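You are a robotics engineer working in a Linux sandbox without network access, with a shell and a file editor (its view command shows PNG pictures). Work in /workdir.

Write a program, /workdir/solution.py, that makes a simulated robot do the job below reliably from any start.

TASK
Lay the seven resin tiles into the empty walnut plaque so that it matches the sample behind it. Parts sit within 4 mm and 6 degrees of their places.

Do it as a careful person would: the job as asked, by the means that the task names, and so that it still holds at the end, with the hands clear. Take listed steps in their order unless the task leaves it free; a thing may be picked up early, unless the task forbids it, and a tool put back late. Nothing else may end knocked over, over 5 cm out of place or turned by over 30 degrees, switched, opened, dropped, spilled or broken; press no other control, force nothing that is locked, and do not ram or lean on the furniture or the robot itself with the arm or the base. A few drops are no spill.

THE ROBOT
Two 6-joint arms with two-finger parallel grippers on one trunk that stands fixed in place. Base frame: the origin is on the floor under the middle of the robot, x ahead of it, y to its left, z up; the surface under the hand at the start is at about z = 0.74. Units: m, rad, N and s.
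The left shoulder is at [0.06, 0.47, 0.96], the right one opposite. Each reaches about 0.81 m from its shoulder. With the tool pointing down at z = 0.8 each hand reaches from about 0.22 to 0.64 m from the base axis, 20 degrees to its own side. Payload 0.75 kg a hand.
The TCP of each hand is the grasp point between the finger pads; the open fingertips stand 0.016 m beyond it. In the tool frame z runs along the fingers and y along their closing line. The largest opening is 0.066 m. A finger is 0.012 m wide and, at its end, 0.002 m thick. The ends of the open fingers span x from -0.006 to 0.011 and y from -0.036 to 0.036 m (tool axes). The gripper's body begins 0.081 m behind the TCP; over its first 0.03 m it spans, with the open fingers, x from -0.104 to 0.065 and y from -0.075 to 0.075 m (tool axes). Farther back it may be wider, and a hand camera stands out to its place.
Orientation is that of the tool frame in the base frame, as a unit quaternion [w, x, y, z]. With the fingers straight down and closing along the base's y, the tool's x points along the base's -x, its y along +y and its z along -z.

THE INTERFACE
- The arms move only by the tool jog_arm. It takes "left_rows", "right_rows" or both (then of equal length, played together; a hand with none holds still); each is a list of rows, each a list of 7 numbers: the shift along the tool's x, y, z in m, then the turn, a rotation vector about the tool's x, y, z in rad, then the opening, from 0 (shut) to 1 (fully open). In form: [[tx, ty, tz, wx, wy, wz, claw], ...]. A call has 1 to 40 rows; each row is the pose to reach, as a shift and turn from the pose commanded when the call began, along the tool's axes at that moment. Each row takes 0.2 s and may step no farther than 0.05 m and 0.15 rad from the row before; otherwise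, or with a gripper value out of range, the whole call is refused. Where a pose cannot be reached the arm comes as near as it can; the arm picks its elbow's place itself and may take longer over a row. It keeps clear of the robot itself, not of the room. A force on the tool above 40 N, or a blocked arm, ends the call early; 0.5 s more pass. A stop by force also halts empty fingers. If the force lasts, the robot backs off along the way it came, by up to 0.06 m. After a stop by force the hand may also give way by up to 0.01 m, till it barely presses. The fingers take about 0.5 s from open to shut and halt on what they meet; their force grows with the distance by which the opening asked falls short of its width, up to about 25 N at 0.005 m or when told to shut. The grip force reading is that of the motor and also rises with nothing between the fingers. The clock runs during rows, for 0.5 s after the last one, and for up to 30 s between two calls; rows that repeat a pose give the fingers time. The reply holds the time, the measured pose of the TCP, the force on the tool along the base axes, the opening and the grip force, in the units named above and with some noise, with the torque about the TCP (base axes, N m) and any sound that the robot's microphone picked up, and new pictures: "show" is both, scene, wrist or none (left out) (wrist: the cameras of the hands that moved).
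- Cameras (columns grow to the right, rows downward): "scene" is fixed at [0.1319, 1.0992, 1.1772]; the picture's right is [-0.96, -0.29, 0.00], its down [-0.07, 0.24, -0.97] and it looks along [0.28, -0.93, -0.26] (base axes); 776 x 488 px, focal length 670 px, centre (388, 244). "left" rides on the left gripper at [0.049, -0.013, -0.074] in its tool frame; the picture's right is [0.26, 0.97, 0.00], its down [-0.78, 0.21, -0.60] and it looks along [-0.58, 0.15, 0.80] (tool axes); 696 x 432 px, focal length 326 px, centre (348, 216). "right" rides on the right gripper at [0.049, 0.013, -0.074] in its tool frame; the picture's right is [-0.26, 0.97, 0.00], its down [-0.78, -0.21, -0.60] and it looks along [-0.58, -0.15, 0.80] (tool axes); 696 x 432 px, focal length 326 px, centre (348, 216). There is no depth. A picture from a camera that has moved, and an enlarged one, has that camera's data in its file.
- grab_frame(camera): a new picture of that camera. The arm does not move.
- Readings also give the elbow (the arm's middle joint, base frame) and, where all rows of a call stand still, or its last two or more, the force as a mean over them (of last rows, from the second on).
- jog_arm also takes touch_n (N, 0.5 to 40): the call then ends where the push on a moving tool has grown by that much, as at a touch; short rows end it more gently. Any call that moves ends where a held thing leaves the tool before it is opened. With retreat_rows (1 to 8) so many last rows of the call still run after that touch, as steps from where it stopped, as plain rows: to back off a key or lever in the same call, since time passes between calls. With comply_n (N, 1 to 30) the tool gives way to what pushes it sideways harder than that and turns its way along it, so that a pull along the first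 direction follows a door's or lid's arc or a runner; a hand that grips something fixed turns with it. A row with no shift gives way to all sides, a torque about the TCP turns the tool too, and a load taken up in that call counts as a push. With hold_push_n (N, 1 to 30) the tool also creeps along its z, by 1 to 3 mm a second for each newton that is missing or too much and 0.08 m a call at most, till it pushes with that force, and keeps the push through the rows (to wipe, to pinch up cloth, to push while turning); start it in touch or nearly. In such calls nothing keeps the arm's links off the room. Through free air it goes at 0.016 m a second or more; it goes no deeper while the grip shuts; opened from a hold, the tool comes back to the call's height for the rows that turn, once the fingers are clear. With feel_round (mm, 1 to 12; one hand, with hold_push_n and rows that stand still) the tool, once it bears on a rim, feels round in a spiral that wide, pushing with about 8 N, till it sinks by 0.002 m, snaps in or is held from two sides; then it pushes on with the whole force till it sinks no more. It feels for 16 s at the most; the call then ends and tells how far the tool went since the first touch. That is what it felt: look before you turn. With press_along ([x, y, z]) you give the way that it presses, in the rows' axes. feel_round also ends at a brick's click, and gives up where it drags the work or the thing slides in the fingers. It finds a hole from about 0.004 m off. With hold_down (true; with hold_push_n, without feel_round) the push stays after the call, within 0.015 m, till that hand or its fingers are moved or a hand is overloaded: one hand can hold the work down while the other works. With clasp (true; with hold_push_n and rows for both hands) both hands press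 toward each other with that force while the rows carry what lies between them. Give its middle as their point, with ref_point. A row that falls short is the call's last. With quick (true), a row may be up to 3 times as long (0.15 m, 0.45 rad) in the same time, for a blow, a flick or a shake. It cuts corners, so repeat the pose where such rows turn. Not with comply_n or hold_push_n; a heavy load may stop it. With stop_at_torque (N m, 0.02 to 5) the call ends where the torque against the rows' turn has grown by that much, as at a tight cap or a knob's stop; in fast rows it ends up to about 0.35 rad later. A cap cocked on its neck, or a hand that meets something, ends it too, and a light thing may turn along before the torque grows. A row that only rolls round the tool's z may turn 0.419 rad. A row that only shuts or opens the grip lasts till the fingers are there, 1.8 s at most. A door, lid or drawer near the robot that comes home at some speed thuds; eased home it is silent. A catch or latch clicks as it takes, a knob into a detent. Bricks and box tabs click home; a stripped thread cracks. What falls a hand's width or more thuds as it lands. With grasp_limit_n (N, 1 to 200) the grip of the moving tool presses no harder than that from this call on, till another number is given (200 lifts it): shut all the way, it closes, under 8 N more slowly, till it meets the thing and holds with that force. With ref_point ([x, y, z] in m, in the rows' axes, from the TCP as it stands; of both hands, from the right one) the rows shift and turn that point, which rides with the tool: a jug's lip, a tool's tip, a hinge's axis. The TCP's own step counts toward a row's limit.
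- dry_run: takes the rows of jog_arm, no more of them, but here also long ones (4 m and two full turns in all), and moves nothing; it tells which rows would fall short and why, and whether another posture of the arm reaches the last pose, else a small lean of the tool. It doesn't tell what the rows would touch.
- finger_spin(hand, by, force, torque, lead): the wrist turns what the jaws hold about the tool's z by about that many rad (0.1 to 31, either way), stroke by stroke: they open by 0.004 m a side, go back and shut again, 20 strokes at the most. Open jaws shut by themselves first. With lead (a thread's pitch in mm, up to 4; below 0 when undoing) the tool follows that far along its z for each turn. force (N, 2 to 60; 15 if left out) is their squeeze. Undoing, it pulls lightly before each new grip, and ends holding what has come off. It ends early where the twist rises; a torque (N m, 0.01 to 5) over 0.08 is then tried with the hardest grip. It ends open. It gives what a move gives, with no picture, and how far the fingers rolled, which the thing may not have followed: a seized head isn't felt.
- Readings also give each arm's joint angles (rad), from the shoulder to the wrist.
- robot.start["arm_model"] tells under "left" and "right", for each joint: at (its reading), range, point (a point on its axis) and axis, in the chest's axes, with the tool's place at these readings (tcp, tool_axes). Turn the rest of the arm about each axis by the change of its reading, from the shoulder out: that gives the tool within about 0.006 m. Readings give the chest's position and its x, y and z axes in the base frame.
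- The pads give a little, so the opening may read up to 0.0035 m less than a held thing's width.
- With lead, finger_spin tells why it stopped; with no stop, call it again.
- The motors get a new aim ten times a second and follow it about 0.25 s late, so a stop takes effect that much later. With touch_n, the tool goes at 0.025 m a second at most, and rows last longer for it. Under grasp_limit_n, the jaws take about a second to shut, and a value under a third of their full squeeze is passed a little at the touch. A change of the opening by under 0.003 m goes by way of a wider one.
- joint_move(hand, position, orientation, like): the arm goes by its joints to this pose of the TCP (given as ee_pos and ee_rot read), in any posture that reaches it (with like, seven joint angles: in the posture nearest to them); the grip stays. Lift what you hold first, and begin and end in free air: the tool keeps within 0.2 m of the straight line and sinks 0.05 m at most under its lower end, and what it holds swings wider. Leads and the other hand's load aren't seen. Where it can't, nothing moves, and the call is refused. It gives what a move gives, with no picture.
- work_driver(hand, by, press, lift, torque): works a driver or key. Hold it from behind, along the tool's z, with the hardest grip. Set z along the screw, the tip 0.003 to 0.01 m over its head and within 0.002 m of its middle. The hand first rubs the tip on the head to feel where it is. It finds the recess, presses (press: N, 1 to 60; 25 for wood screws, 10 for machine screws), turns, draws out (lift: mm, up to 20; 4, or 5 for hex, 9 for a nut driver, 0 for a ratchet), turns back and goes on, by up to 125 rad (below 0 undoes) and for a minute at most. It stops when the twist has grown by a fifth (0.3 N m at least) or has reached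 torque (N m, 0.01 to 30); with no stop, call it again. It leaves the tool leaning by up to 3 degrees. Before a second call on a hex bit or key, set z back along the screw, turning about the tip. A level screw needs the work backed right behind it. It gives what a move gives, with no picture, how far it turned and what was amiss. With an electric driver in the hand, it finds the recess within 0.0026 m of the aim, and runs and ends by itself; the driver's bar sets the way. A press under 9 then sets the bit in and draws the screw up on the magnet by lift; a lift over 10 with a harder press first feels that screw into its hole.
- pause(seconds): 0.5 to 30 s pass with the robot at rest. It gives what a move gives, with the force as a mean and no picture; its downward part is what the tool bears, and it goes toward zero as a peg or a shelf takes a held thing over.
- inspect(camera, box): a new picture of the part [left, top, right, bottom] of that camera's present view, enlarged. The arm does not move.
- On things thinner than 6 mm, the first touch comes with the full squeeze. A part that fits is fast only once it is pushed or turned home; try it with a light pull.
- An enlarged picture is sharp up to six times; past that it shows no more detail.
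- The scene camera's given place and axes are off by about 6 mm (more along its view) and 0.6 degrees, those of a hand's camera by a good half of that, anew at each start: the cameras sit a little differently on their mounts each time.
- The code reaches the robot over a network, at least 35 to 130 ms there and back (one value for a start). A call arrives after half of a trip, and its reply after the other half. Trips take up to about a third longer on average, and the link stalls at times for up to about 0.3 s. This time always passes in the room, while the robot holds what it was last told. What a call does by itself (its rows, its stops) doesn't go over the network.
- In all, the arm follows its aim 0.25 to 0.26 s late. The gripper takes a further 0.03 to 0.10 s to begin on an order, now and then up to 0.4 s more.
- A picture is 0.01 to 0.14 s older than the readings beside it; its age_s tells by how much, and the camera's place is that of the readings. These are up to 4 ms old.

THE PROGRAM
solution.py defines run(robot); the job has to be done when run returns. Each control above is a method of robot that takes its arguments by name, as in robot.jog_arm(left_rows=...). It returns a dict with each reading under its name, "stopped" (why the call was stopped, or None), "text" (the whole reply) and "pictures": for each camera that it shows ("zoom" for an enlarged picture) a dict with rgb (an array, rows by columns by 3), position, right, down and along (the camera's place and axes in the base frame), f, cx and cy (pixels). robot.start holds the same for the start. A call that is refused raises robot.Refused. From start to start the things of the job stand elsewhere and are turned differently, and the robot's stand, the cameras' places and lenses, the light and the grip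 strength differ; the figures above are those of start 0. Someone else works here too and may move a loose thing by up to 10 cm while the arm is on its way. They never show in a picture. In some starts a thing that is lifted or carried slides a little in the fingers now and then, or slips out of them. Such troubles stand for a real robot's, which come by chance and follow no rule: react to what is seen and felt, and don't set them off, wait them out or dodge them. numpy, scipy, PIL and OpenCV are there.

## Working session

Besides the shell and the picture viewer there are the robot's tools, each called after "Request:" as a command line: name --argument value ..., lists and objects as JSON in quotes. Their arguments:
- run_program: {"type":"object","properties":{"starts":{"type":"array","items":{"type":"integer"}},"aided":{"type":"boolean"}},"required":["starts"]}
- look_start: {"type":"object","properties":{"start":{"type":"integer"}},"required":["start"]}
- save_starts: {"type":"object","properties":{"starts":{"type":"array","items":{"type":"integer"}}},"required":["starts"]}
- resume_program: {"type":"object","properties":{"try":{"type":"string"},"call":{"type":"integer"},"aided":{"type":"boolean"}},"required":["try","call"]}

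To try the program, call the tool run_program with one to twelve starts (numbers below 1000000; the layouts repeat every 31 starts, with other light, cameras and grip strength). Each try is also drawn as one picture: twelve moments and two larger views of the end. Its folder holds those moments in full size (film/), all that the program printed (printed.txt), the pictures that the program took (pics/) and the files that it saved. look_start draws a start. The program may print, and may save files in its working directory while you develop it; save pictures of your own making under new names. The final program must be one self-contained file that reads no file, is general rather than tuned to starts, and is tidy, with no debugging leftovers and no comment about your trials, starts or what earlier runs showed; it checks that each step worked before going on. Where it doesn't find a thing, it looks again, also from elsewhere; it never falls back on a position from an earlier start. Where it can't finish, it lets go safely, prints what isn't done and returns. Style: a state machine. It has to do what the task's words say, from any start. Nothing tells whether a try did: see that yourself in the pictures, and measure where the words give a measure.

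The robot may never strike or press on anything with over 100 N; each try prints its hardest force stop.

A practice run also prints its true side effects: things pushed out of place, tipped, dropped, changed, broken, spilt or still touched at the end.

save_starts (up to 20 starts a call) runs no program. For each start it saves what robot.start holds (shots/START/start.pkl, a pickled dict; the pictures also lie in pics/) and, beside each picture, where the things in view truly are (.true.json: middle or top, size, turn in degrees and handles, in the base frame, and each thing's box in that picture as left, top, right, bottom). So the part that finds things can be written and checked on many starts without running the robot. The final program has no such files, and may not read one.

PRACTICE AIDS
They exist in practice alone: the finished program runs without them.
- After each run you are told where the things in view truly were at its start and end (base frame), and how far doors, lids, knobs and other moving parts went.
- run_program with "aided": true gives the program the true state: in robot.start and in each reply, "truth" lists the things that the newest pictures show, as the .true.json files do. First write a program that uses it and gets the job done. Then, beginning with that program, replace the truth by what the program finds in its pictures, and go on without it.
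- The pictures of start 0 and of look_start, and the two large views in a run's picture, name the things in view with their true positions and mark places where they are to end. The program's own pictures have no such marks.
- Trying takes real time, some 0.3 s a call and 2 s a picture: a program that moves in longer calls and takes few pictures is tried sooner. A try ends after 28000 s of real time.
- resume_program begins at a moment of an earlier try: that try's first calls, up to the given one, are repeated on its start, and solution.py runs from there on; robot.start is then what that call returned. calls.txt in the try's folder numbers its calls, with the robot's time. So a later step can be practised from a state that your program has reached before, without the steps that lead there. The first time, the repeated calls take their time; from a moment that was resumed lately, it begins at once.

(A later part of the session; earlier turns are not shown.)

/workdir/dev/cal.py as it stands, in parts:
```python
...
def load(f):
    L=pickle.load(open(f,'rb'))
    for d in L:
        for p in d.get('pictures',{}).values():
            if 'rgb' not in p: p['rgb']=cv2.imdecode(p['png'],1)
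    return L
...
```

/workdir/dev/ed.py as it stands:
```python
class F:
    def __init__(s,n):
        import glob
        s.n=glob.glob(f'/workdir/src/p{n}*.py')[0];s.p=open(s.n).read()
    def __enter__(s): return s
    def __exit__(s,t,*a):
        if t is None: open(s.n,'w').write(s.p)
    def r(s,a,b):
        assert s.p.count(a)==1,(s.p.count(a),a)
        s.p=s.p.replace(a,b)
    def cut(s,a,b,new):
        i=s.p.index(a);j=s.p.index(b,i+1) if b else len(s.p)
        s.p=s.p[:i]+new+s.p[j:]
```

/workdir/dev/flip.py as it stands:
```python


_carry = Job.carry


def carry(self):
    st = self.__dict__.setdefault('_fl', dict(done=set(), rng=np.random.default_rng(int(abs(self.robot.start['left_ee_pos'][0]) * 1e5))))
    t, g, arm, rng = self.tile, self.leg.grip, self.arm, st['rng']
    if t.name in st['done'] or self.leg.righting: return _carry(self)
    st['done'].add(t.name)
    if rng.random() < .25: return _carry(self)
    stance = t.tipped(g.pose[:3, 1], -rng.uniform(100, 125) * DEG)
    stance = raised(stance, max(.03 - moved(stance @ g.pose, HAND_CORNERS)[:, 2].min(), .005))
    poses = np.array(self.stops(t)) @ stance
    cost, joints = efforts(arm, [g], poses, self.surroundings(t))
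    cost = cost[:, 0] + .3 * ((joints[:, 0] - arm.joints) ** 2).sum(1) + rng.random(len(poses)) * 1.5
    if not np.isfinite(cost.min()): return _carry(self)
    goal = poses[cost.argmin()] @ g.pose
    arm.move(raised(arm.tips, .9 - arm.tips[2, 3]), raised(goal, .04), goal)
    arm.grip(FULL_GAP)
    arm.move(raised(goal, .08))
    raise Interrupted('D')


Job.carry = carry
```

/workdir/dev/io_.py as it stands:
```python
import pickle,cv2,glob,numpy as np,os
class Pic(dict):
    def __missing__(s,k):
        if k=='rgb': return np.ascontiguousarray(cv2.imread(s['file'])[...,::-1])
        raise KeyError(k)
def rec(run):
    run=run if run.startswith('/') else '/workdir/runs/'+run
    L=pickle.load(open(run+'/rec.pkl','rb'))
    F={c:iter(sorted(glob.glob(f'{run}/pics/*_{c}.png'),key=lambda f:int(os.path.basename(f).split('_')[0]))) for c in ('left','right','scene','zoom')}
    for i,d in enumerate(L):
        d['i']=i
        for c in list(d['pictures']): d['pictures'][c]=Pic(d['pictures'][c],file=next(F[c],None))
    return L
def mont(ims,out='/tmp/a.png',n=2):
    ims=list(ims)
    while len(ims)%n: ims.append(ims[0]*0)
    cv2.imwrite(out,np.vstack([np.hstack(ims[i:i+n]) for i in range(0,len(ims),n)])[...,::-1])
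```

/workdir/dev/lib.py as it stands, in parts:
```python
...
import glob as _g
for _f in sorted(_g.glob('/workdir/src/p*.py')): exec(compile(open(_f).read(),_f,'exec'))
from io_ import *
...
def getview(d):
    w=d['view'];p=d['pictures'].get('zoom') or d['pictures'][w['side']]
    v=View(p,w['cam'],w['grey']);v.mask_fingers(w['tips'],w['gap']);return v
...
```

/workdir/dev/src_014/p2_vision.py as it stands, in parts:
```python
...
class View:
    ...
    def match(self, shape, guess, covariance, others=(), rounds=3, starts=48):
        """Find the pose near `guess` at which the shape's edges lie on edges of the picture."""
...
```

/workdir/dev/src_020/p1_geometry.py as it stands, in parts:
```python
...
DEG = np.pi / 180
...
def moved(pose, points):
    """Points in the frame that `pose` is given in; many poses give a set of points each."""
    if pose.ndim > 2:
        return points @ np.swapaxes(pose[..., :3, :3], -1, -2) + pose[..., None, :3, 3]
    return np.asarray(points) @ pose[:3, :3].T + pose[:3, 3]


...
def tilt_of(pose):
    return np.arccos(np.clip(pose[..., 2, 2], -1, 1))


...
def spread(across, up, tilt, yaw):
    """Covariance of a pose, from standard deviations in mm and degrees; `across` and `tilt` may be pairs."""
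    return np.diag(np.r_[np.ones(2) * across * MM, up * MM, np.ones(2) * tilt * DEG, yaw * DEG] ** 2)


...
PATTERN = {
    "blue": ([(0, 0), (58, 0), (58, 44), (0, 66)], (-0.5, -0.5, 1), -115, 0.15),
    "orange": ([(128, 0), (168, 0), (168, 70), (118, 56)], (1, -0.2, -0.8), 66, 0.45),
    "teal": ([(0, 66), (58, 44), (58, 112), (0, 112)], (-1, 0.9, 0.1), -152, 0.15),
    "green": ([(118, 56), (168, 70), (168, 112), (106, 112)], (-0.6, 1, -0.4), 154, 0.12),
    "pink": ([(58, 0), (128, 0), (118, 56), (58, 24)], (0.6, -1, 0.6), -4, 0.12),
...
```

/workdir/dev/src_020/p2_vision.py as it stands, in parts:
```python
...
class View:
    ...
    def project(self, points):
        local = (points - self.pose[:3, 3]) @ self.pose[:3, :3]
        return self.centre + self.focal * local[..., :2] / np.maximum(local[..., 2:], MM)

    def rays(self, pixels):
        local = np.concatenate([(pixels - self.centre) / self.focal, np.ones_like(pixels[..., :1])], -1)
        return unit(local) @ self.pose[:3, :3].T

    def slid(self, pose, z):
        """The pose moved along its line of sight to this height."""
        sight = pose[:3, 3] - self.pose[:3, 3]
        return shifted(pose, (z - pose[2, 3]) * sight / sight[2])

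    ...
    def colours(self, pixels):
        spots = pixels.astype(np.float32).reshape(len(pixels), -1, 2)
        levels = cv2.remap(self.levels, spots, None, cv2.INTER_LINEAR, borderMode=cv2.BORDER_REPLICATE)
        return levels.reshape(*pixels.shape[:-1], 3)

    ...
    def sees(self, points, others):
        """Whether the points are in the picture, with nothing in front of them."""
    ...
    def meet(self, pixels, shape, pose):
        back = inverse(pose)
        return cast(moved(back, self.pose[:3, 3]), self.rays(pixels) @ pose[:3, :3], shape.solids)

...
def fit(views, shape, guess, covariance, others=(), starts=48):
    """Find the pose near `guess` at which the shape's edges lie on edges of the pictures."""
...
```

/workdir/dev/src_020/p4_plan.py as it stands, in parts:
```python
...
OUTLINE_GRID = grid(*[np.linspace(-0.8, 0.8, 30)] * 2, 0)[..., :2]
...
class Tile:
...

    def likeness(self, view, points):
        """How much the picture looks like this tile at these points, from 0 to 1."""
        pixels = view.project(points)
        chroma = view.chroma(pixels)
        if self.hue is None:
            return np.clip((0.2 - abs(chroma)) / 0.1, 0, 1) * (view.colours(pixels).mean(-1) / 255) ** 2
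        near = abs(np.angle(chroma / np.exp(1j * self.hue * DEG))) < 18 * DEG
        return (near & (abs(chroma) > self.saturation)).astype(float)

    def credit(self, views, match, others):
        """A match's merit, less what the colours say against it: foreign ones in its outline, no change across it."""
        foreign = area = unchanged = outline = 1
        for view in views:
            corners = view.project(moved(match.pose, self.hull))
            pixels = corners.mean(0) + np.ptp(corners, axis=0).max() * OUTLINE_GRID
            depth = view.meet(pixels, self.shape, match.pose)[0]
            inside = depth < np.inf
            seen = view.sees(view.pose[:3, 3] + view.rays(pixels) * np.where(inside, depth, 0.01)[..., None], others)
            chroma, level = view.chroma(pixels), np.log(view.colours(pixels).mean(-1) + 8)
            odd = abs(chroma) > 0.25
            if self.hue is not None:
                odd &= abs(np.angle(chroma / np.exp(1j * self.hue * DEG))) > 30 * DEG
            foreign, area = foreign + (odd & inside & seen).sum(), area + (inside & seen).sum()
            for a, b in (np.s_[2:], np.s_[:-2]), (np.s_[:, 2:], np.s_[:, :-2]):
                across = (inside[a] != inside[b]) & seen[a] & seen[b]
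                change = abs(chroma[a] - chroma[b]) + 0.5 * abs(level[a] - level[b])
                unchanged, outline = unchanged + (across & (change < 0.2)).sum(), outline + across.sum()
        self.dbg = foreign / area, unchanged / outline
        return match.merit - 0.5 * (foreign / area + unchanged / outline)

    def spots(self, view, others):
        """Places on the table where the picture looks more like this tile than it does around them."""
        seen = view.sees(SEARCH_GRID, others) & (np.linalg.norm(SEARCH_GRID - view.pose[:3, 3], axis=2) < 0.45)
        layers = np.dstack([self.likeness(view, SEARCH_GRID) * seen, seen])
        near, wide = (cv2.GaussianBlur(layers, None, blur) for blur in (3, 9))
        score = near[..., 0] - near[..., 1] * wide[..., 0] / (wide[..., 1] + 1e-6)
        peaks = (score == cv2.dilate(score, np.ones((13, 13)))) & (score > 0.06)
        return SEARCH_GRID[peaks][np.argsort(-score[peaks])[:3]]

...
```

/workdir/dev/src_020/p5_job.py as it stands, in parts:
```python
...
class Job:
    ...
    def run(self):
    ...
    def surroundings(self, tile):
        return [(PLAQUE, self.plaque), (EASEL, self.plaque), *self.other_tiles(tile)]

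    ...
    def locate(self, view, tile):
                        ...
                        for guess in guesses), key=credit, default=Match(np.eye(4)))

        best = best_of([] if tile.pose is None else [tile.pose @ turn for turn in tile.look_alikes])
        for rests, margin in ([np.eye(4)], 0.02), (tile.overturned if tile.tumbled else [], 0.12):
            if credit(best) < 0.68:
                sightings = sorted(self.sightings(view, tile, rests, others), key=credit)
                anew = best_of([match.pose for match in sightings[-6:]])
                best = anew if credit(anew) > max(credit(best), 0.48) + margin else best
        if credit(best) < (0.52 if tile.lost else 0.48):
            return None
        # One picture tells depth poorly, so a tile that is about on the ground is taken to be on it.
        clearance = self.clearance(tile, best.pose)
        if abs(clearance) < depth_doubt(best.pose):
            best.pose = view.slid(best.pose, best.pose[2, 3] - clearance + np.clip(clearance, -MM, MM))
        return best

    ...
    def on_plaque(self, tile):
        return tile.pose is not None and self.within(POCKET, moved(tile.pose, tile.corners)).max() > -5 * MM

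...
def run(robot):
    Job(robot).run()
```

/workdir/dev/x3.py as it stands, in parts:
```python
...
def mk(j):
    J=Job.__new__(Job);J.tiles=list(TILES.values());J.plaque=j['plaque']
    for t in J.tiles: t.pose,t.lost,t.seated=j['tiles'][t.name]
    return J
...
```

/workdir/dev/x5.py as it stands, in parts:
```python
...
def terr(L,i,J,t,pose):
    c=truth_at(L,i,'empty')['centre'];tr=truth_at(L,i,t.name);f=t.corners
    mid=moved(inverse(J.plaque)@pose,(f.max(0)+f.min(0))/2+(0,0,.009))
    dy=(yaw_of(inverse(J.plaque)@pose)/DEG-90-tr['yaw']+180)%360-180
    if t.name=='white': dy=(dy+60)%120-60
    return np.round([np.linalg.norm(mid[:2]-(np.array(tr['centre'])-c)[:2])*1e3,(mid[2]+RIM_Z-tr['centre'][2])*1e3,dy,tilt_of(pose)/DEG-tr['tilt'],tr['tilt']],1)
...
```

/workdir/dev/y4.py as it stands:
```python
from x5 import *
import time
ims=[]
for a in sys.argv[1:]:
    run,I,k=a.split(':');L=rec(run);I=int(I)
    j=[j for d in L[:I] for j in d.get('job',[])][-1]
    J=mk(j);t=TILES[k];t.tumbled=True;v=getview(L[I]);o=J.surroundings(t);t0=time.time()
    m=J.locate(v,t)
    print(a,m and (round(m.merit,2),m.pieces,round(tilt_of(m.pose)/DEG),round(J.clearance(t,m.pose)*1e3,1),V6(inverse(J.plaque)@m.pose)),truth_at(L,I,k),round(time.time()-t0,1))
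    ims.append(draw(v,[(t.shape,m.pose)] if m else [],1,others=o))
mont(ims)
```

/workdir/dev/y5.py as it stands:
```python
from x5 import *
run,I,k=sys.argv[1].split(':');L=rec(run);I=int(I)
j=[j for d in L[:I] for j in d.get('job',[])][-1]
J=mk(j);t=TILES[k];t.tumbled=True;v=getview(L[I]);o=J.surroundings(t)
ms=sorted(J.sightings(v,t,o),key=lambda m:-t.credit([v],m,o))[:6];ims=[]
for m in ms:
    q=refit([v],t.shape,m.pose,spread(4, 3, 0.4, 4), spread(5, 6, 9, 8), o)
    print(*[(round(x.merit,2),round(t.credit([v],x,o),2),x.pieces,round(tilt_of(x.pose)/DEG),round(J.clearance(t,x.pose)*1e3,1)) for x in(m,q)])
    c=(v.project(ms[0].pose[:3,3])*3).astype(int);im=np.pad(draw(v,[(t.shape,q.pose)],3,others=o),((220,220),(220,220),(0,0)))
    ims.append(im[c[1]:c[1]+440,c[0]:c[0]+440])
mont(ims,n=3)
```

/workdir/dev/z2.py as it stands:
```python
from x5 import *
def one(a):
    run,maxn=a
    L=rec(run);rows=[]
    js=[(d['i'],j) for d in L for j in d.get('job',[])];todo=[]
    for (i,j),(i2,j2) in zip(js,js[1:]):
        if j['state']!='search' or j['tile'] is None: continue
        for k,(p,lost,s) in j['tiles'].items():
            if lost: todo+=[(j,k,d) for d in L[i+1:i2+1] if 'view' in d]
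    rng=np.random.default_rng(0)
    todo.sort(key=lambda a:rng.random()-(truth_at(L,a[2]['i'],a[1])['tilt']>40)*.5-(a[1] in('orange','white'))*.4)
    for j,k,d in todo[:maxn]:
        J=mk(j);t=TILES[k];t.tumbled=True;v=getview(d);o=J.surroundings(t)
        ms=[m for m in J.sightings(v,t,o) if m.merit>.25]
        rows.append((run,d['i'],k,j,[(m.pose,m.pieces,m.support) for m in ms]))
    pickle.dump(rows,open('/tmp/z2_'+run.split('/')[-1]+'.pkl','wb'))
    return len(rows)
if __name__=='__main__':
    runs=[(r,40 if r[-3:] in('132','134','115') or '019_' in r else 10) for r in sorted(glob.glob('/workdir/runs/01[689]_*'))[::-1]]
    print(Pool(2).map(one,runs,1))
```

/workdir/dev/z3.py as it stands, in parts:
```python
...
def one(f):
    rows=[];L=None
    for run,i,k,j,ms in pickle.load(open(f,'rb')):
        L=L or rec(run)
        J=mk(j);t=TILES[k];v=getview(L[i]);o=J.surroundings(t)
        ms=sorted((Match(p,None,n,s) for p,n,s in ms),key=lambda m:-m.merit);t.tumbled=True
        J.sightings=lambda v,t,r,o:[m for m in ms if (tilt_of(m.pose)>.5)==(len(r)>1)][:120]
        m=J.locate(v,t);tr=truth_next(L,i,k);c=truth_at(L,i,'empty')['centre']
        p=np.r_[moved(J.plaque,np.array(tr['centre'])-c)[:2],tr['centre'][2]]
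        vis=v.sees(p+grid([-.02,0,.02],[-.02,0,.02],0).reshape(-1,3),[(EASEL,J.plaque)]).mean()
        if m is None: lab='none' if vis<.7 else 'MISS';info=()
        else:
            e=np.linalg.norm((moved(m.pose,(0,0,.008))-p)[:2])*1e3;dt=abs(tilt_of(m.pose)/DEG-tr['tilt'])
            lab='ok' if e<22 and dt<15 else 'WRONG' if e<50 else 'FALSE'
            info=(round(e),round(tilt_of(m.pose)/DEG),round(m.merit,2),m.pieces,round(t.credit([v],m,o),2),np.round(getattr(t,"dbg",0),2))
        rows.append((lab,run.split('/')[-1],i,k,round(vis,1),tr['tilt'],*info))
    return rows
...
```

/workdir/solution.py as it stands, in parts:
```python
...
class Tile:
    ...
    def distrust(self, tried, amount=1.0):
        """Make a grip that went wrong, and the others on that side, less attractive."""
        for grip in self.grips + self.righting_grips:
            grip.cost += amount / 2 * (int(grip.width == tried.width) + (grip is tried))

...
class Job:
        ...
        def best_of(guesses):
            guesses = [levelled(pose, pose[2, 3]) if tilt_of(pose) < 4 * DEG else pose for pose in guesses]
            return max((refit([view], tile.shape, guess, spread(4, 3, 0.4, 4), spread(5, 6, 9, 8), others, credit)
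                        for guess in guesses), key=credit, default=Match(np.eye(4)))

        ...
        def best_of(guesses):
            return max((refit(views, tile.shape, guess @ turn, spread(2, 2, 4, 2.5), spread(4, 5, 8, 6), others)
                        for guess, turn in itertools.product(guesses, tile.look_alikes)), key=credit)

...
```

```bash
cd /workdir/dev; sed -i "s#_g.glob('/workdir/src/p\*.py')#_g.glob(os.environ.get('SRC','/workdir/src')+'/p*.py')#" lib.py; cp x3.pkl x3new.pkl; SRC=/workdir/dev/src_018 python x3.py '01[568]_*' >/dev/null; python - <<'E'
import pickle
A={r[:3]:r for r in pickle.load(open('x3.pkl','rb'))};B={r[:3]:r for r in pickle.load(open('x3new.pkl','rb'))}
print(len(A),len(B))
for k in B:
    a,b=A.get(k),B[k]
    if a is None or a[3:6]!=b[3:6] or abs(a[6]-b[6])>1: print(k,'018:',a and a[3:7],'new:',b[3:9])
E
```

```text
1682 1682
('016_start115', 340, 'purple') 018: (False, False, False, 11.874) new: (False, True, False, 11.689, 0.784, 121.0)
('016_start115', 527, 'purple') 018: (False, False, True, 99.748) new: (False, True, False, 100.798, 0.777, 163.0)
('016_start115', 822, 'teal') 018: (False, False, True, 0.093) new: (False, True, False, 1.112, 0.771, 0.0)
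('016_start115', 834, 'teal') 018: (False, False, True, 0.135) new: (False, True, False, 0.118, 0.771, 0.0)
('016_start115', 862, 'teal') 018: (False, False, True, 0.309) new: (False, True, False, 0.333, 0.771, 0.0)
('016_start118', 386, 'blue') 018: (False, False, True, 1.279) new: (False, True, False, 0.745, 0.771, 0.0)
('016_start118', 413, 'blue') 018: (False, False, True, 1.201) new: (False, True, False, 1.277, 0.771, 0.0)
('016_start118', 428, 'blue') 018: (False, False, True, 1.266) new: (True, False, True, 1.305, 0.771, 0.0)
```

```bash
cd /workdir/dev; (time python x5.py '01[5689]_*') 2>&1 | cut -c1-150 | tail -50
```

```text
018_start134 703 withdraw white [   0.8   12.2   -0.3 -180.   180. ] [   0.8   12.2   -0.3 -180.   180. ] 0.7
018_start134 705 approach white [   2.8    6.3    1.6 -167.5  180. ] [   0.6   12.1   -0.1 -180.   180. ] 0.64
018_start134 712 withdraw white [  18.5    5.8    1.6 -162.7  180. ] [   0.7   10.2   -0.1 -180.   180. ] 0.75
018_start134 713 approach white [  17.     3.6   -1.8 -170.1  180. ] [   0.4    9.5   -0.2 -179.8  180. ] 0.66
018_start134 720 withdraw white None [   0.8    9.7    0.2 -179.8  180. ] None
018_start134 723 approach white [   2.4   10.1    0.2 -180.   180. ] [   2.4   10.1    0.2 -180.   180. ] 0.67
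018_start134 731 withdraw white [  18.    10.5    2.1 -156.2  180. ] [   2.6   10.3    0.1 -180.   180. ] 0.7
018_start134 732 approach white [   1.8   11.9    0.2 -180.   180. ] [   1.8   11.9    0.2 -180.   180. ] 0.74
018_start134 743 withdraw white [   2.    11.6   -0.3 -180.   180. ] [   2.    11.6   -0.3 -180.   180. ] 0.74
018_start134 745 approach white [   5.3    6.2    1.2 -161.5  180. ] [   2.3   12.1   -0.1 -180.   180. ] 0.75
018_start134 753 withdraw white [   2.1    2.2   -1.4 -178.2  180. ] [   1.8   10.5   -0.2 -180.   180. ] 0.67
018_start134 755 approach white None [   0.4   11.1   -0.2 -179.9  180. ] None
018_start134 762 withdraw white [   6.4    1.1   -0.3 -179.9  180. ] [   1.1   11.5   -0.3 -179.9  180. ] 0.56
018_start134 765 approach white [   1.8   12.4   -0.4 -178.4  180. ] [   1.9   11.8   -0.2 -180.   180. ] 0.67
018_start134 772 withdraw white [   1.4    2.5   -0.1 -176.9  180. ] [   1.2    9.7   -0.  -180.   180. ] 0.65
018_start134 774 approach white [   1.3   11.4   -0.2 -179.9  180. ] [   1.3   11.4   -0.2 -179.9  180. ] 0.63
018_start134 781 withdraw white [   1.5   11.9   -0.1 -180.   180. ] [   1.5   11.9   -0.1 -180.   180. ] 0.64
018_start134 782 approach white [   1.9   12.1   -0.3 -180.   180. ] [   1.9   12.1   -0.3 -180.   180. ] 0.67
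018_start134 792 withdraw white [   2.1   11.6   -0.  -180.   180. ] [   2.1   11.6   -0.  -180.   180. ] 0.69
018_start134 793 approach white [   1.6   12.1    0.2 -180.   180. ] [   1.6   12.1    0.2 -180.   180. ] 0.68
018_start134 802 withdraw white [   1.6   12.4    0.2 -180.   180. ] [   1.6   12.4    0.2 -180.   180. ] 0.73
018_start134 804 approach white [   1.9   12.2    0.2 -180.   180. ] [   1.9   12.2    0.2 -180.   180. ] 0.65
018_start134 811 withdraw white [   1.2   11.2    0.3 -180.   180. ] [   1.2   11.2    0.3 -180.   180. ] 0.66
018_start137 159 approach green None [ 0.7 -0.5  0.5  0.1  0. ] None
018_start137 284 approach white [18.5  4.9 -1.1 16.2  0. ] [18.5  4.9 -1.1 16.2  0. ] 0.65
018_start139 332 approach white None [ 1.4 -0.3  0.3  1.   0. ] None
018_start139 336 approach white None [0.8 1.  0.4 0.1 0. ] None
018_start146 315 approach white None None None
018_start146 322 approach white None [1.4 1.  0.4 0.1 0. ] None
/019_start10 128 approach orange None None None
/019_start10 132 approach orange None [  0.9   0.2 -76.1  -2.  180. ] None
/019_start10 148 approach orange None [ 2.9  0.7 -0.3  0.2  0. ] None
/019_start10 183 withdraw teal None [ 0.5 -0.9  0.3  0.3  0. ] None
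/019_start10 232 withdraw green None None None
/019_start10 346 approach pink None [  0.5  -0.2   1.4  -1.6 163. ] None
s/019_start3 68 approach blue [  0.5  -1.4 162.4  -1.9 180. ] [  0.5  -1.4 162.4  -1.9 180. ] 0.86
s/019_start3 187 approach teal [  0.4  -2.1 130.6  -0.7 180. ] [  0.4  -2.1 130.6  -0.7 180. ] 0.73
s/019_start3 194 withdraw teal [  1.2  -2.  110.7  -0.8 180. ] [  1.2  -1.6  31.4  -1.7 180. ] 0.7
s/019_start3 195 approach teal [  1.   -1.6  29.8  -1.8 180. ] [  1.   -1.6  29.8  -1.8 180. ] 0.74
s/019_start3 202 withdraw teal [  1.   -1.6  22.7  -1.7 180. ] [  1.   -1.6  22.7  -1.7 180. ] 0.75
s/019_start3 203 approach teal [  1.2  -1.6  22.1  -1.8 180. ] [  1.2  -1.6  22.1  -1.8 180. ] 0.74
s/019_start3 220 approach teal None None None
s/019_start3 319 approach pink [  0.3  -1.9 -23.   -1.4 180. ] [  0.3  -1.9 -23.   -1.4 180. ] 0.77
s/019_start3 436 approach purple [  2.7  -0.9  76.8  -5.1 180. ] [  2.7  -0.9  76.8  -5.1 180. ] 0.74
s/019_start3 437 approach purple [  3.   -0.5  77.6  -5.1 180. ] [  3.   -0.5  77.6  -5.1 180. ] 0.75
s/019_start3 527 approach white [  0.4  -1.   17.1  -0.6 180. ] [  0.4  -1.   17.1  -0.6 180. ] 0.84

real	3m55.020s
user	6m40.625s
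sys	0m0.494s
```

```bash
cd /workdir/dev; cat > z5.py <<'E'
from x5 import *
def one(run):
    L=rec(run);rows=[]
    js=[(d['i'],j) for d in L for j in d.get('job',[])]
    for (i,j),(i2,j2) in zip(js,js[1:]):
        if j['state'] not in('approach','withdraw') or j2['state']=='recover' or 'view' not in L[i2]: continue
        J=mk(j2);t=TILES[j['tile']]
        if t.lost or J.on_plaque(t): continue
        e=terr(L,i2,J,t,t.pose)
        if e[0]>8 or abs(e[3])>6: continue
        v=getview(L[i2]);o=J.surroundings(t)
        m=max((fit([v],t.shape,v.slid(t.pose,t.pose[2,3]+dz),spread(1,2,.5,1),o) for dz in(-.003,0,.003)),key=lambda m:m.merit);c=t.credit([v],m,o)
        rows.append((run.split('/')[-1],i2,j['state'],t.name,round(m.merit,2),m.pieces,round(c,2),*np.round(t.dbg,2)))
    return rows
if __name__=='__main__':
    rows=sum(Pool(2).map(one,sorted(glob.glob('/workdir/runs/'+sys.argv[1])),1),[])
    for k in PATTERN:
        a=np.array([r[4:] for r in rows if r[3]==k]);print(k,len(a),np.percentile(a,[0,5,50,95,100],axis=0).T[[0,2,4]].round(2).tolist())
    for r in rows:
        if r[6]<.55: print(*r)
E
python z5.py '01[5689]_*'
```

```text
blue 96 [[0.55, 0.69, 0.81, 0.87, 0.87], [0.41, 0.59, 0.8, 0.86, 0.86], [0.01, 0.01, 0.01, 0.3, 0.45]]
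orange 120 [[0.66, 0.67, 0.8, 0.86, 0.88], [0.43, 0.62, 0.77, 0.86, 0.87], [0.01, 0.01, 0.02, 0.33, 0.53]]
teal 116 [[0.53, 0.55, 0.78, 0.86, 0.89], [0.41, 0.52, 0.76, 0.85, 0.88], [0.01, 0.01, 0.02, 0.2, 0.33]]
green 135 [[0.58, 0.63, 0.75, 0.84, 0.87], [0.15, 0.46, 0.72, 0.83, 0.87], [0.01, 0.01, 0.04, 0.43, 0.86]]
pink 68 [[0.64, 0.66, 0.76, 0.86, 0.86], [0.57, 0.64, 0.74, 0.83, 0.85], [0.01, 0.01, 0.02, 0.06, 0.17]]
purple 98 [[0.54, 0.58, 0.76, 0.83, 0.87], [0.37, 0.52, 0.74, 0.82, 0.86], [0.01, 0.01, 0.02, 0.25, 0.6]]
white 114 [[0.66, 0.7, 0.82, 0.87, 0.88], [0.2, 0.31, 0.74, 0.85, 0.87], [0.01, 0.01, 0.1, 0.83, 0.92]]
015_start100 174 approach green 0.81 35 0.44 0.01 0.74
015_start100 223 approach purple 0.56 43 0.54 0.01 0.03
015_start102 110 withdraw teal 0.55 52 0.41 0.0 0.28
015_start102 158 approach green 0.65 40 0.46 0.0 0.36
015_start102 174 approach green 0.64 40 0.5 0.01 0.26
015_start102 358 approach white 0.71 35 0.29 0.01 0.83
015_start104 160 approach green 0.64 40 0.49 0.0 0.29
015_start104 270 approach white 0.74 35 0.51 0.01 0.46
015_start107 175 approach green 0.62 44 0.37 0.0 0.5
015_start107 283 approach white 0.74 38 0.31 0.01 0.85
015_start110 179 approach green 0.71 44 0.49 0.0 0.43
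015_start110 288 approach white 0.74 26 0.54 0.01 0.39
015_start95 121 withdraw teal 0.55 56 0.52 0.0 0.06
015_start96 218 approach purple 0.82 43 0.54 0.01 0.54
015_start98 298 withdraw white 0.69 51 0.44 0.01 0.5
015_start98 301 approach white 0.75 38 0.35 0.01 0.78
015_start99 44 withdraw blue 0.6 59 0.44 0.01 0.3
015_start99 310 approach white 0.74 36 0.31 0.01 0.85
016_start113 127 approach orange 0.76 44 0.53 0.01 0.44
016_start113 196 approach green 0.6 44 0.34 0.0 0.52
016_start113 210 approach green 0.58 47 0.15 0.01 0.86
016_start113 228 approach green 0.7 44 0.51 0.01 0.38
016_start114 217 approach green 0.73 50 0.54 0.0 0.37
016_start114 218 approach green 0.64 45 0.45 0.0 0.37
016_start114 339 approach purple 0.56 44 0.54 0.01 0.02
016_start114 346 withdraw purple 0.55 44 0.53 0.01 0.04
016_start115 89 approach orange 0.67 52 0.54 0.01 0.27
016_start115 955 approach white 0.76 38 0.43 0.01 0.64
016_start115 972 approach white 0.72 36 0.29 0.01 0.85
016_start116 304 approach white 0.68 59 0.44 0.01 0.46
016_start117 177 approach green 0.63 44 0.53 0.0 0.18
016_start117 360 approach white 0.76 38 0.4 0.01 0.71
016_start118 368 approach white 0.77 38 0.54 0.01 0.45
016_start119 122 withdraw teal 0.54 52 0.42 0.0 0.24
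016_start120 51 approach blue 0.76 36 0.53 0.01 0.45
016_start120 91 approach orange 0.66 46 0.5 0.01 0.33
016_start120 217 approach green 0.59 47 0.3 0.01 0.58
016_start120 348 approach purple 0.54 43 0.52 0.01 0.04
016_start120 434 withdraw white 0.66 41 0.31 0.01 0.69
016_start120 438 approach white 0.71 36 0.29 0.01 0.83
016_start121 288 approach purple 0.71 43 0.41 0.01 0.59
016_start121 300 approach purple 0.7 43 0.4 0.01 0.6
016_start121 344 approach white 0.75 38 0.35 0.01 0.78
018_start124 118 withdraw teal 0.55 56 0.51 0.0 0.07
018_start125 122 withdraw teal 0.53 56 0.48 0.0 0.09
018_start125 221 approach green 0.59 44 0.54 0.01 0.1
018_start127 161 approach green 0.65 41 0.35 0.01 0.61
018_start127 247 approach purple 0.67 43 0.37 0.01 0.6
018_start127 258 approach purple 0.69 43 0.45 0.01 0.48
018_start128 300 approach white 0.74 38 0.33 0.01 0.81
018_start130 44 withdraw blue 0.55 59 0.41 0.01 0.27
018_start130 294 approach green 0.69 47 0.48 0.0 0.43
018_start130 492 approach white 0.74 35 0.42 0.01 0.64
018_start134 136 withdraw teal 0.53 37 0.47 0.0 0.11
018_start134 286 withdraw purple 0.58 28 0.5 0.01 0.15
018_start136 120 withdraw teal 0.59 56 0.54 0.0 0.12
018_start137 159 approach green 0.6 44 0.46 0.01 0.27
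018_start139 332 approach white 0.67 42 0.23 0.01 0.88
018_start139 336 approach white 0.67 38 0.2 0.01 0.92
018_start146 322 approach white 0.78 38 0.48 0.01 0.6
019_start10 132 approach orange 0.77 33 0.52 0.01 0.49
019_start10 148 approach orange 0.69 43 0.43 0.01 0.53
019_start10 183 withdraw teal 0.54 55 0.42 0.0 0.24
019_start3 222 approach teal 0.62 56 0.52 0.01 0.2
```

```bash
cd /workdir/dev; python - <<'E'
from ed import F
with F(4) as f:
    f.cut('    def credit(self, views, match, others):','    def spots(','''    def credit(self, views, match, others):
        """A match's merit, less the share of foreign colours within its outline.

        An overturned tile shows few edges, so there the colour has to change across the outline as well.
        """
        foreign = area = unchanged = outline = 1
        for view in views:
            corners = view.project(moved(match.pose, self.hull))
            pixels = corners.mean(0) + np.ptp(corners, axis=0).max() * OUTLINE_GRID
            depth = view.meet(pixels, self.shape, match.pose)[0]
            inside = depth < np.inf
            seen = view.sees(view.pose[:3, 3] + view.rays(pixels) * np.where(inside, depth, 0.01)[..., None], others)
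            chroma, level = view.chroma(pixels), np.log(view.colours(pixels).mean(-1) + 8)
            odd = abs(chroma) > 0.25
            if self.hue is not None:
                odd &= self.hue_error(chroma) > 30 * DEG
            foreign += (odd & inside & seen).sum()
            area += (inside & seen).sum()
            seen &= level < np.log(240)
            for a, b in (np.s_[2:], np.s_[:-2]), (np.s_[:, 2:], np.s_[:, :-2]):
                across = (inside[a] != inside[b]) & seen[a] & seen[b]
                unchanged += (across & (abs(chroma[a] - chroma[b]) + abs(level[a] - level[b]) / 2 < 0.2)).sum()
                outline += across.sum()
        return match.merit - (foreign / area + (tilt_of(match.pose) > 60 * DEG) * unchanged / (outline + 10)) / 2

''')
    f.r('''        near = abs(np.angle(chroma / np.exp(1j * self.hue * DEG))) < 18 * DEG
        return (near & (abs(chroma) > self.saturation)).astype(float)
''','''        return ((self.hue_error(chroma) < 18 * DEG) & (abs(chroma) > self.saturation)).astype(float)
''')
    f.r('''    def likeness(''','''    def hue_error(self, chroma):
        return abs(np.angle(chroma / np.exp(1j * self.hue * DEG)))

    def likeness(''')
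with F(5) as f:
    f.r('if credit(best) < (0.52 if tile.lost else 0.48):','if credit(best) < (0.53 if tile.lost else 0.49):')
E
python z3.py | grep -v "^ok"; python x5.py '01[5689]_*' | grep -v "018_start134\|016_start115\|019_start3" | cut -c1-150
```

```text
Counter({'ok': 166, 'none': 81, 'MISS': 19, 'WRONG': 6, 'FALSE': 1})
FALSE 019_start10 125 orange 0.0 180 92 5 0.67 15 0.67 0
MISS 016_start115 82 orange 1.0 0
MISS 016_start115 377 purple 1.0 161
MISS 016_start115 385 purple 1.0 161
MISS 016_start115 904 purple 1.0 121
MISS 016_start115 965 white 1.0 0
MISS 018_start130 109 orange 0.9 22
MISS 018_start130 134 orange 1.0 33
MISS 018_start130 146 orange 1.0 33
MISS 018_start132 86 orange 1.0 0
MISS 018_start132 285 pink 1.0 80
MISS 018_start132 292 pink 1.0 80
MISS 018_start132 300 pink 0.8 80
MISS 018_start132 320 pink 1.0 80
MISS 018_start132 326 pink 1.0 80
MISS 018_start132 349 pink 1.0 80
MISS 018_start132 363 pink 1.0 80
MISS 018_start132 371 pink 1.0 80
MISS 019_start10 119 orange 0.8 180
MISS 019_start10 344 pink 1.0 163
WRONG 016_start111 42 blue 0.7 0 9 168 0.79 20 0.77 0
WRONG 016_start113 319 pink 1.0 25 9 0 0.59 44 0.59 0
WRONG 016_start118 344 white 0.6 25 17 141 0.84 25 0.77 0
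WRONG 018_start132 316 pink 1.0 80 11 11 0.6 30 0.59 0
WRONG 018_start134 628 white 1.0 180 10 6 0.7 35 0.7 0
WRONG 019_start3 525 white 1.0 180 12 19 0.76 30 0.75 0
847 857 [[1.1, 2.2, 17.215999999999983, 19.6], [0.7, 2.5, 12.9, 13.8], [0.2, 0.6399999999999977, 22.861999999999988, 167.1], [0.1, 168.33999999999995,
849 857 [[1.1, 2.1, 8.019999999999982, 18.5], [0.7, 10.580000000000018, 13.151999999999997, 18.4], [0.2, 0.6, 30.63199999999997, 167.1], [0.2, 179.8, 
015_start100 223 approach purple [ 0.7 -1.   0.2  0.1  0. ] [ 1.4 -3.5  0.2  0.1  0. ] 0.57
015_start102 110 withdraw teal [ 0.7 -0.9  0.   0.2  0. ] [ 2.1 -7.3 -0.5  0.4  0. ] 0.53
015_start102 310 approach purple [ 0.6 -0.9  0.3  0.1  0. ] [ 1.1 -3.6  0.3  0.2  0. ] 0.59
015_start103 114 withdraw teal [ 1.3 -0.1  0.1  1.9  0. ] [  7.2 -16.6  -0.1   1.2   0. ] 0.61
015_start107 279 withdraw white [ 0.6 -1.  -0.3  0.   0. ] [ 1.1 -2.6 -0.3  0.2  0. ] 0.75
015_start110 77 approach orange [1.  0.5 0.6 2.4 0. ] [1.6 0.6 1.2 4.9 0. ] 0.71
/015_start98 223 approach purple [ 0.9 -0.9  0.3  0.1  0. ] [ 1.  -3.5  0.3  0.2  0. ] 0.62
/015_start98 298 withdraw white [ 1.6 -0.9 -0.1  0.2  0. ] [ 2.1 -2.6 -0.1  0.3  0. ] 0.69
016_start111 169 withdraw teal [ 2.  -0.9 -0.2  0.1  0. ] [  8.5 -18.4  -0.4   1.    0. ] 0.52
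016_start111 344 approach purple [ 1.9 -0.2 -0.1  1.9  0. ] [ 2.2 -4.2 -0.1  1.8  0. ] 0.61
016_start111 354 approach purple [ 2.  -1.  -0.2  0.   0. ] [ 2.1 -5.2  0.1  1.8  0. ] 0.54
016_start111 361 withdraw purple [ 1.6 -0.1 -0.3  1.7  0. ] [ 1.9 -5.  -0.3  1.8  0. ] 0.63
016_start113 44 approach blue [0.7 3.2 0.  8.1 0. ] [  7.5  -4.  -90.1   0.1   0. ] 0.75
016_start113 210 approach green [ 2.1  1.1 -0.2  0.2  0. ] [ 2.5  2.6 -0.2  0.2  0. ] 0.58
016_start113 217 withdraw green None None None
016_start114 339 approach purple [1.7 0.1 0.1 2.  0. ] [ 3.7 -5.3 -0.3  0.1  0. ] 0.78
016_start114 346 withdraw purple [ 2.5 -1.   0.1  0.1  0. ] [ 3.9 -5.9  0.1  0.1  0. ] 0.56
016_start114 361 approach purple [ 1.1 -1.   0.5  0.1  0. ] [ 1.7 -3.5 -0.2  1.8  0. ] 0.69
016_start116 304 approach white [19.6 -0.9 -1.1  0.2  0. ] [1.6 0.6 0.7 0.1 0. ] 0.6
016_start118 348 approach white [18.5 -0.2 -0.7 -0.8 25. ] [ 1.2  1.2 -2.6 -0.4 25. ] 0.83
016_start118 364 withdraw white [2.2 0.7 0.2 0.1 0. ] [ 1.6 -2.7  0.2  2.6  0. ] 0.7
016_start120 47 approach blue None [ 12.   -4.9 158.3   3.4   0. ] None
016_start120 348 approach purple [1.7 1.  0.2 4.2 0. ] [ 1.6 -2.1  0.3  2.6  0. ] 0.59
016_start120 355 withdraw purple [ 2.4 -0.5 -0.2  2.5  0. ] [ 2.  -3.1 -0.2  2.5  0. ] 0.65
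016_start121 340 withdraw white [ 0.7 -1.   0.3  0.   0. ] [ 1.2 -2.6  0.2  0.2  0. ] 0.73
016_start123 305 approach white [2.4 1.  0.  0.  0. ] [15.6  1.7  2.   0.5  0. ] 0.84
018_start130 137 approach orange [   8.8   -0.9 -167.1   -7.1   33. ] [   8.8   -0.9 -167.1   -7.1   33. ] 0.6
018_start130 141 approach orange None None None
018_start130 144 approach orange None None None
018_start132 72 approach orange None None None
018_start137 284 approach white [18.5  4.9 -1.1 16.2  0. ] [18.5  4.9 -1.1 16.2  0. ] 0.65
018_start146 315 approach white [0.7 1.  0.5 0.1 0. ] None 0.5
/019_start10 128 approach orange None None None
/019_start10 132 approach orange [  0.9   0.2 -76.1  -2.  180. ] [  0.9   0.2 -76.1  -2.  180. ] 0.77
/019_start10 232 withdraw green None None None
/019_start10 346 approach pink None [  0.5  -0.2   1.4  -1.6 163. ] NoneTraceback (most recent call last):
  File "/workdir/dev/z3.py", line 30, in <module>
    a=np.array([[r[8],r[9],*r[11]] for r in rows if r[0]=='ok' and r[3]==k]);print(k,len(a),np.percentile(a,[0,10,50,90,100],axis=0).T.round(2).tolist())
                ^^^^^^^^^^^^^^^^^^
TypeError: Value after * must be an iterable, not numpy.int64
```

```bash
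cd /workdir/dev; sed -i '/^    for k in PATTERN:/,+1d' z3.py; python - <<'E'
from ed import F
with F(4) as f:
    f.r('''        self.tumbled = False                        # may lie any side up
''','''        self.suspicion = 0                          # that it is overturned: 1 after a fall, more as grips then fail
''')
with F(5) as f:
    f.r('''        for rests, margin in ([np.eye(4)], 0.02), (tile.overturned if tile.tumbled else [], 0.12):
            if credit(best) < 0.68:
                sightings = sorted(self.sightings(view, tile, rests, others), key=credit)
                anew = best_of([match.pose for match in sightings[-6:]])
                best = anew if credit(anew) > max(credit(best), 0.48) + margin else best
''','''        if credit(best) < 0.68 or tile.suspicion >= 2:
            best = challenge(best, [np.eye(4)], 0.02, 0.49)
        if tile.suspicion:
            best = challenge(best, tile.overturned, 0.12 / tile.suspicion ** 2, 0.58)
''')
    f.r('''        best = best_of([] if tile.pose is None''','''        def challenge(best, rests, margin, least):
            bar = max(credit(best) + margin, least)
            sightings = sorted(self.sightings(view, tile, rests, others), key=credit) if bar < 0.85 else []
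            anew = best_of([match.pose for match in sightings[-6:]])
            return anew if credit(anew) > bar else best

        best = best_of([] if tile.pose is None''')
    f.r('tile.tumbled, tile.attempts = self.searches > 0, tile.attempts + 1','tile.suspicion, tile.attempts = max(tile.suspicion, min(self.searches, 1)), tile.attempts + 1')
    f.r('self.tile.tumbled = self.leg.righting','self.tile.suspicion = int(self.leg.righting)')
    f.r('''        self.tile.distrust(self.leg.grip, blame)
''','''        self.tile.distrust(self.leg.grip, blame)
        self.tile.suspicion *= 1 + blame
''')
E
sed -i 's/t.tumbled=True/t.suspicion=1/' z2.py z3.py y4.py y5.py; python z3.py | grep -v "^ok\|^MISS"; sed -i 's/rng.uniform(100, 125)/rng.uniform(72, 118)/' flip.py; cd ..; ./build.sh; cat dev/flip.py >> solution.py
```

```text
Counter({'ok': 169, 'none': 80, 'MISS': 16, 'WRONG': 6, 'FALSE': 2})
FALSE 018_start134 103 orange 0.0 0 173 79 0.75 23 0.63 0
FALSE 019_start10 125 orange 0.0 180 92 5 0.67 15 0.67 0
WRONG 016_start111 42 blue 0.7 0 9 168 0.79 20 0.77 0
WRONG 016_start113 319 pink 1.0 25 9 0 0.59 44 0.59 0
WRONG 016_start118 344 white 0.6 25 17 141 0.84 25 0.77 0
WRONG 018_start132 316 pink 1.0 80 11 11 0.6 30 0.59 0
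WRONG 018_start134 628 white 1.0 180 10 6 0.7 35 0.7 0
WRONG 019_start3 525 white 1.0 180 12 19 0.76 30 0.75 0
```

Request:
run_program --starts '[8,13,20,27]' --aided true

```text
start 8: the program ran to its end; ended at 1263 s after 466 calls; force stops 0; side effects: none; picture: runs/021_start8/film.png
truly, at the start (base frame, m): green inlay tile middle [0.458, 0.089, 0.758], turned -60.0 degrees; pink inlay tile middle [0.486, 0.189, 0.758], turned -165.0 degrees; orange inlay tile middle [0.559, 0.084, 0.758], turned 137.0 degrees; white inlay tile middle [0.598, 0.183, 0.758], turned -50.0 degrees; teal inlay tile middle [0.468, -0.305, 0.758], turned -170.0 degrees; purple inlay tile middle [0.605, -0.513, 0.749], turned 22.0 degrees; blue inlay tile middle [0.587, -0.319, 0.758], turned -55.0 degrees; empty walnut plaque middle [0.532, -0.11, 0.758], turned -90.0 degrees; inlay work board middle [0.672, -0.11, 0.748], turned -90.0 degrees; finished sample middle [0.772, -0.11, 0.846], turned -90.0 degrees
truly, at the end (base frame, m): green inlay tile middle [0.562, -0.163, 0.771], turned -90.0 degrees; pink inlay tile middle [0.504, -0.119, 0.771], turned -90.0 degrees; orange inlay tile middle [0.373, 0.043, 0.749], turned 49.0 degrees; white inlay tile middle [0.532, -0.114, 0.771], turned -90.0 degrees; teal inlay tile middle [0.556, -0.054, 0.771], turned -90.0 degrees; purple inlay tile middle [0.562, -0.113, 0.771], turned -90.0 degrees; blue inlay tile middle [0.509, -0.053, 0.771], turned -90.0 degrees; empty walnut plaque middle [0.533, -0.109, 0.758], turned -90.0 degrees
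Not in place: orange.

start 13: the program ran to its end; ended at 1935 s after 697 calls; force stops 0; side effects: none; picture: runs/021_start13/film.png
truly, at the start (base frame, m): green inlay tile middle [0.468, 0.123, 0.758], turned -96.0 degrees; pink inlay tile middle [0.478, 0.266, 0.758], turned 4.0 degrees; orange inlay tile middle [0.57, 0.143, 0.758], turned -25.0 degrees; white inlay tile middle [0.598, 0.233, 0.758], turned -50.0 degrees; teal inlay tile middle [0.468, -0.255, 0.758], turned -170.0 degrees; purple inlay tile middle [0.42, -0.455, 0.749], turned 180.0 degrees; blue inlay tile middle [0.581, -0.267, 0.758], turned -136.0 degrees; empty walnut plaque middle [0.532, -0.06, 0.758], turned -90.0 degrees
truly, at the end (base frame, m): green inlay tile middle [0.561, -0.113, 0.771], turned -90.0 degrees; pink inlay tile middle [0.504, -0.069, 0.771], turned -91.0 degrees; orange inlay tile middle [0.511, -0.119, 0.771], turned -90.0 degrees; white inlay tile middle [0.533, -0.062, 0.771], turned -90.0 degrees; teal inlay tile middle [0.556, -0.003, 0.771], turned -90.0 degrees; purple inlay tile middle [0.561, -0.062, 0.771], turned -89.0 degrees; blue inlay tile middle [0.509, -0.003, 0.771], turned -90.0 degrees
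All seven tiles are in place.

start 20: the program ran to its end; ended at 1027 s after 371 calls; force stops 0; side effects: none; picture: runs/021_start20/film.png
truly, at the start (base frame, m): green inlay tile middle [0.458, 0.189, 0.758], turned -60.0 degrees; pink inlay tile middle [0.457, 0.309, 0.758], turned 109.0 degrees; orange inlay tile middle [0.57, 0.193, 0.758], turned -25.0 degrees; white inlay tile middle [0.598, 0.283, 0.758], turned -50.0 degrees; teal inlay tile middle [0.468, -0.205, 0.758], turned -170.0 degrees; purple inlay tile middle [0.503, -0.34, 0.758], turned 48.0 degrees; blue inlay tile middle [0.588, -0.203, 0.758], turned -60.0 degrees; empty walnut plaque middle [0.532, -0.01, 0.758], turned -90.0 degrees
truly, at the end (base frame, m): green inlay tile middle [0.562, -0.063, 0.771], turned -90.0 degrees; pink inlay tile middle [0.504, -0.017, 0.771], turned -90.0 degrees; orange inlay tile middle [0.386, 0.135, 0.754], turned 45.0 degrees; white inlay tile middle [0.533, -0.012, 0.771], turned -90.0 degrees; teal inlay tile middle [0.555, 0.046, 0.771], turned -90.0 degrees; purple inlay tile middle [0.561, -0.014, 0.771], turned -89.0 degrees; blue inlay tile middle [0.509, 0.046, 0.771], turned -90.0 degrees
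Not in place: orange.

start 27: the program ran to its end; ended at 949 s after 348 calls; force stops 0; side effects: none; picture: runs/021_start27/film.png
truly, at the start (base frame, m): green inlay tile middle [0.447, 0.195, 0.758], turned 30.0 degrees; pink inlay tile middle [0.486, 0.289, 0.758], turned -165.0 degrees; orange inlay tile middle [0.57, 0.193, 0.758], turned -25.0 degrees; white inlay tile middle [0.598, 0.283, 0.758], turned -50.0 degrees; teal inlay tile middle [0.468, -0.205, 0.758], turned -170.0 degrees; purple inlay tile middle [0.503, -0.32, 0.758], turned -40.0 degrees; blue inlay tile middle [0.567, -0.218, 0.758], turned 120.0 degrees; empty walnut plaque middle [0.532, -0.01, 0.758], turned -90.0 degrees
truly, at the end (base frame, m): green inlay tile middle [0.561, -0.063, 0.771], turned -90.0 degrees; pink inlay tile middle [0.504, -0.018, 0.771], turned -90.0 degrees; orange inlay tile middle [0.379, -0.002, 0.753], turned 75.0 degrees; white inlay tile middle [0.533, -0.013, 0.771], turned -90.0 degrees; teal inlay tile middle [0.555, 0.046, 0.771], turned -90.0 degrees; purple inlay tile middle [0.56, -0.014, 0.771], turned -90.0 degrees; blue inlay tile middle [0.508, 0.046, 0.771], turned -90.0 degrees
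Not in place: orange.
```

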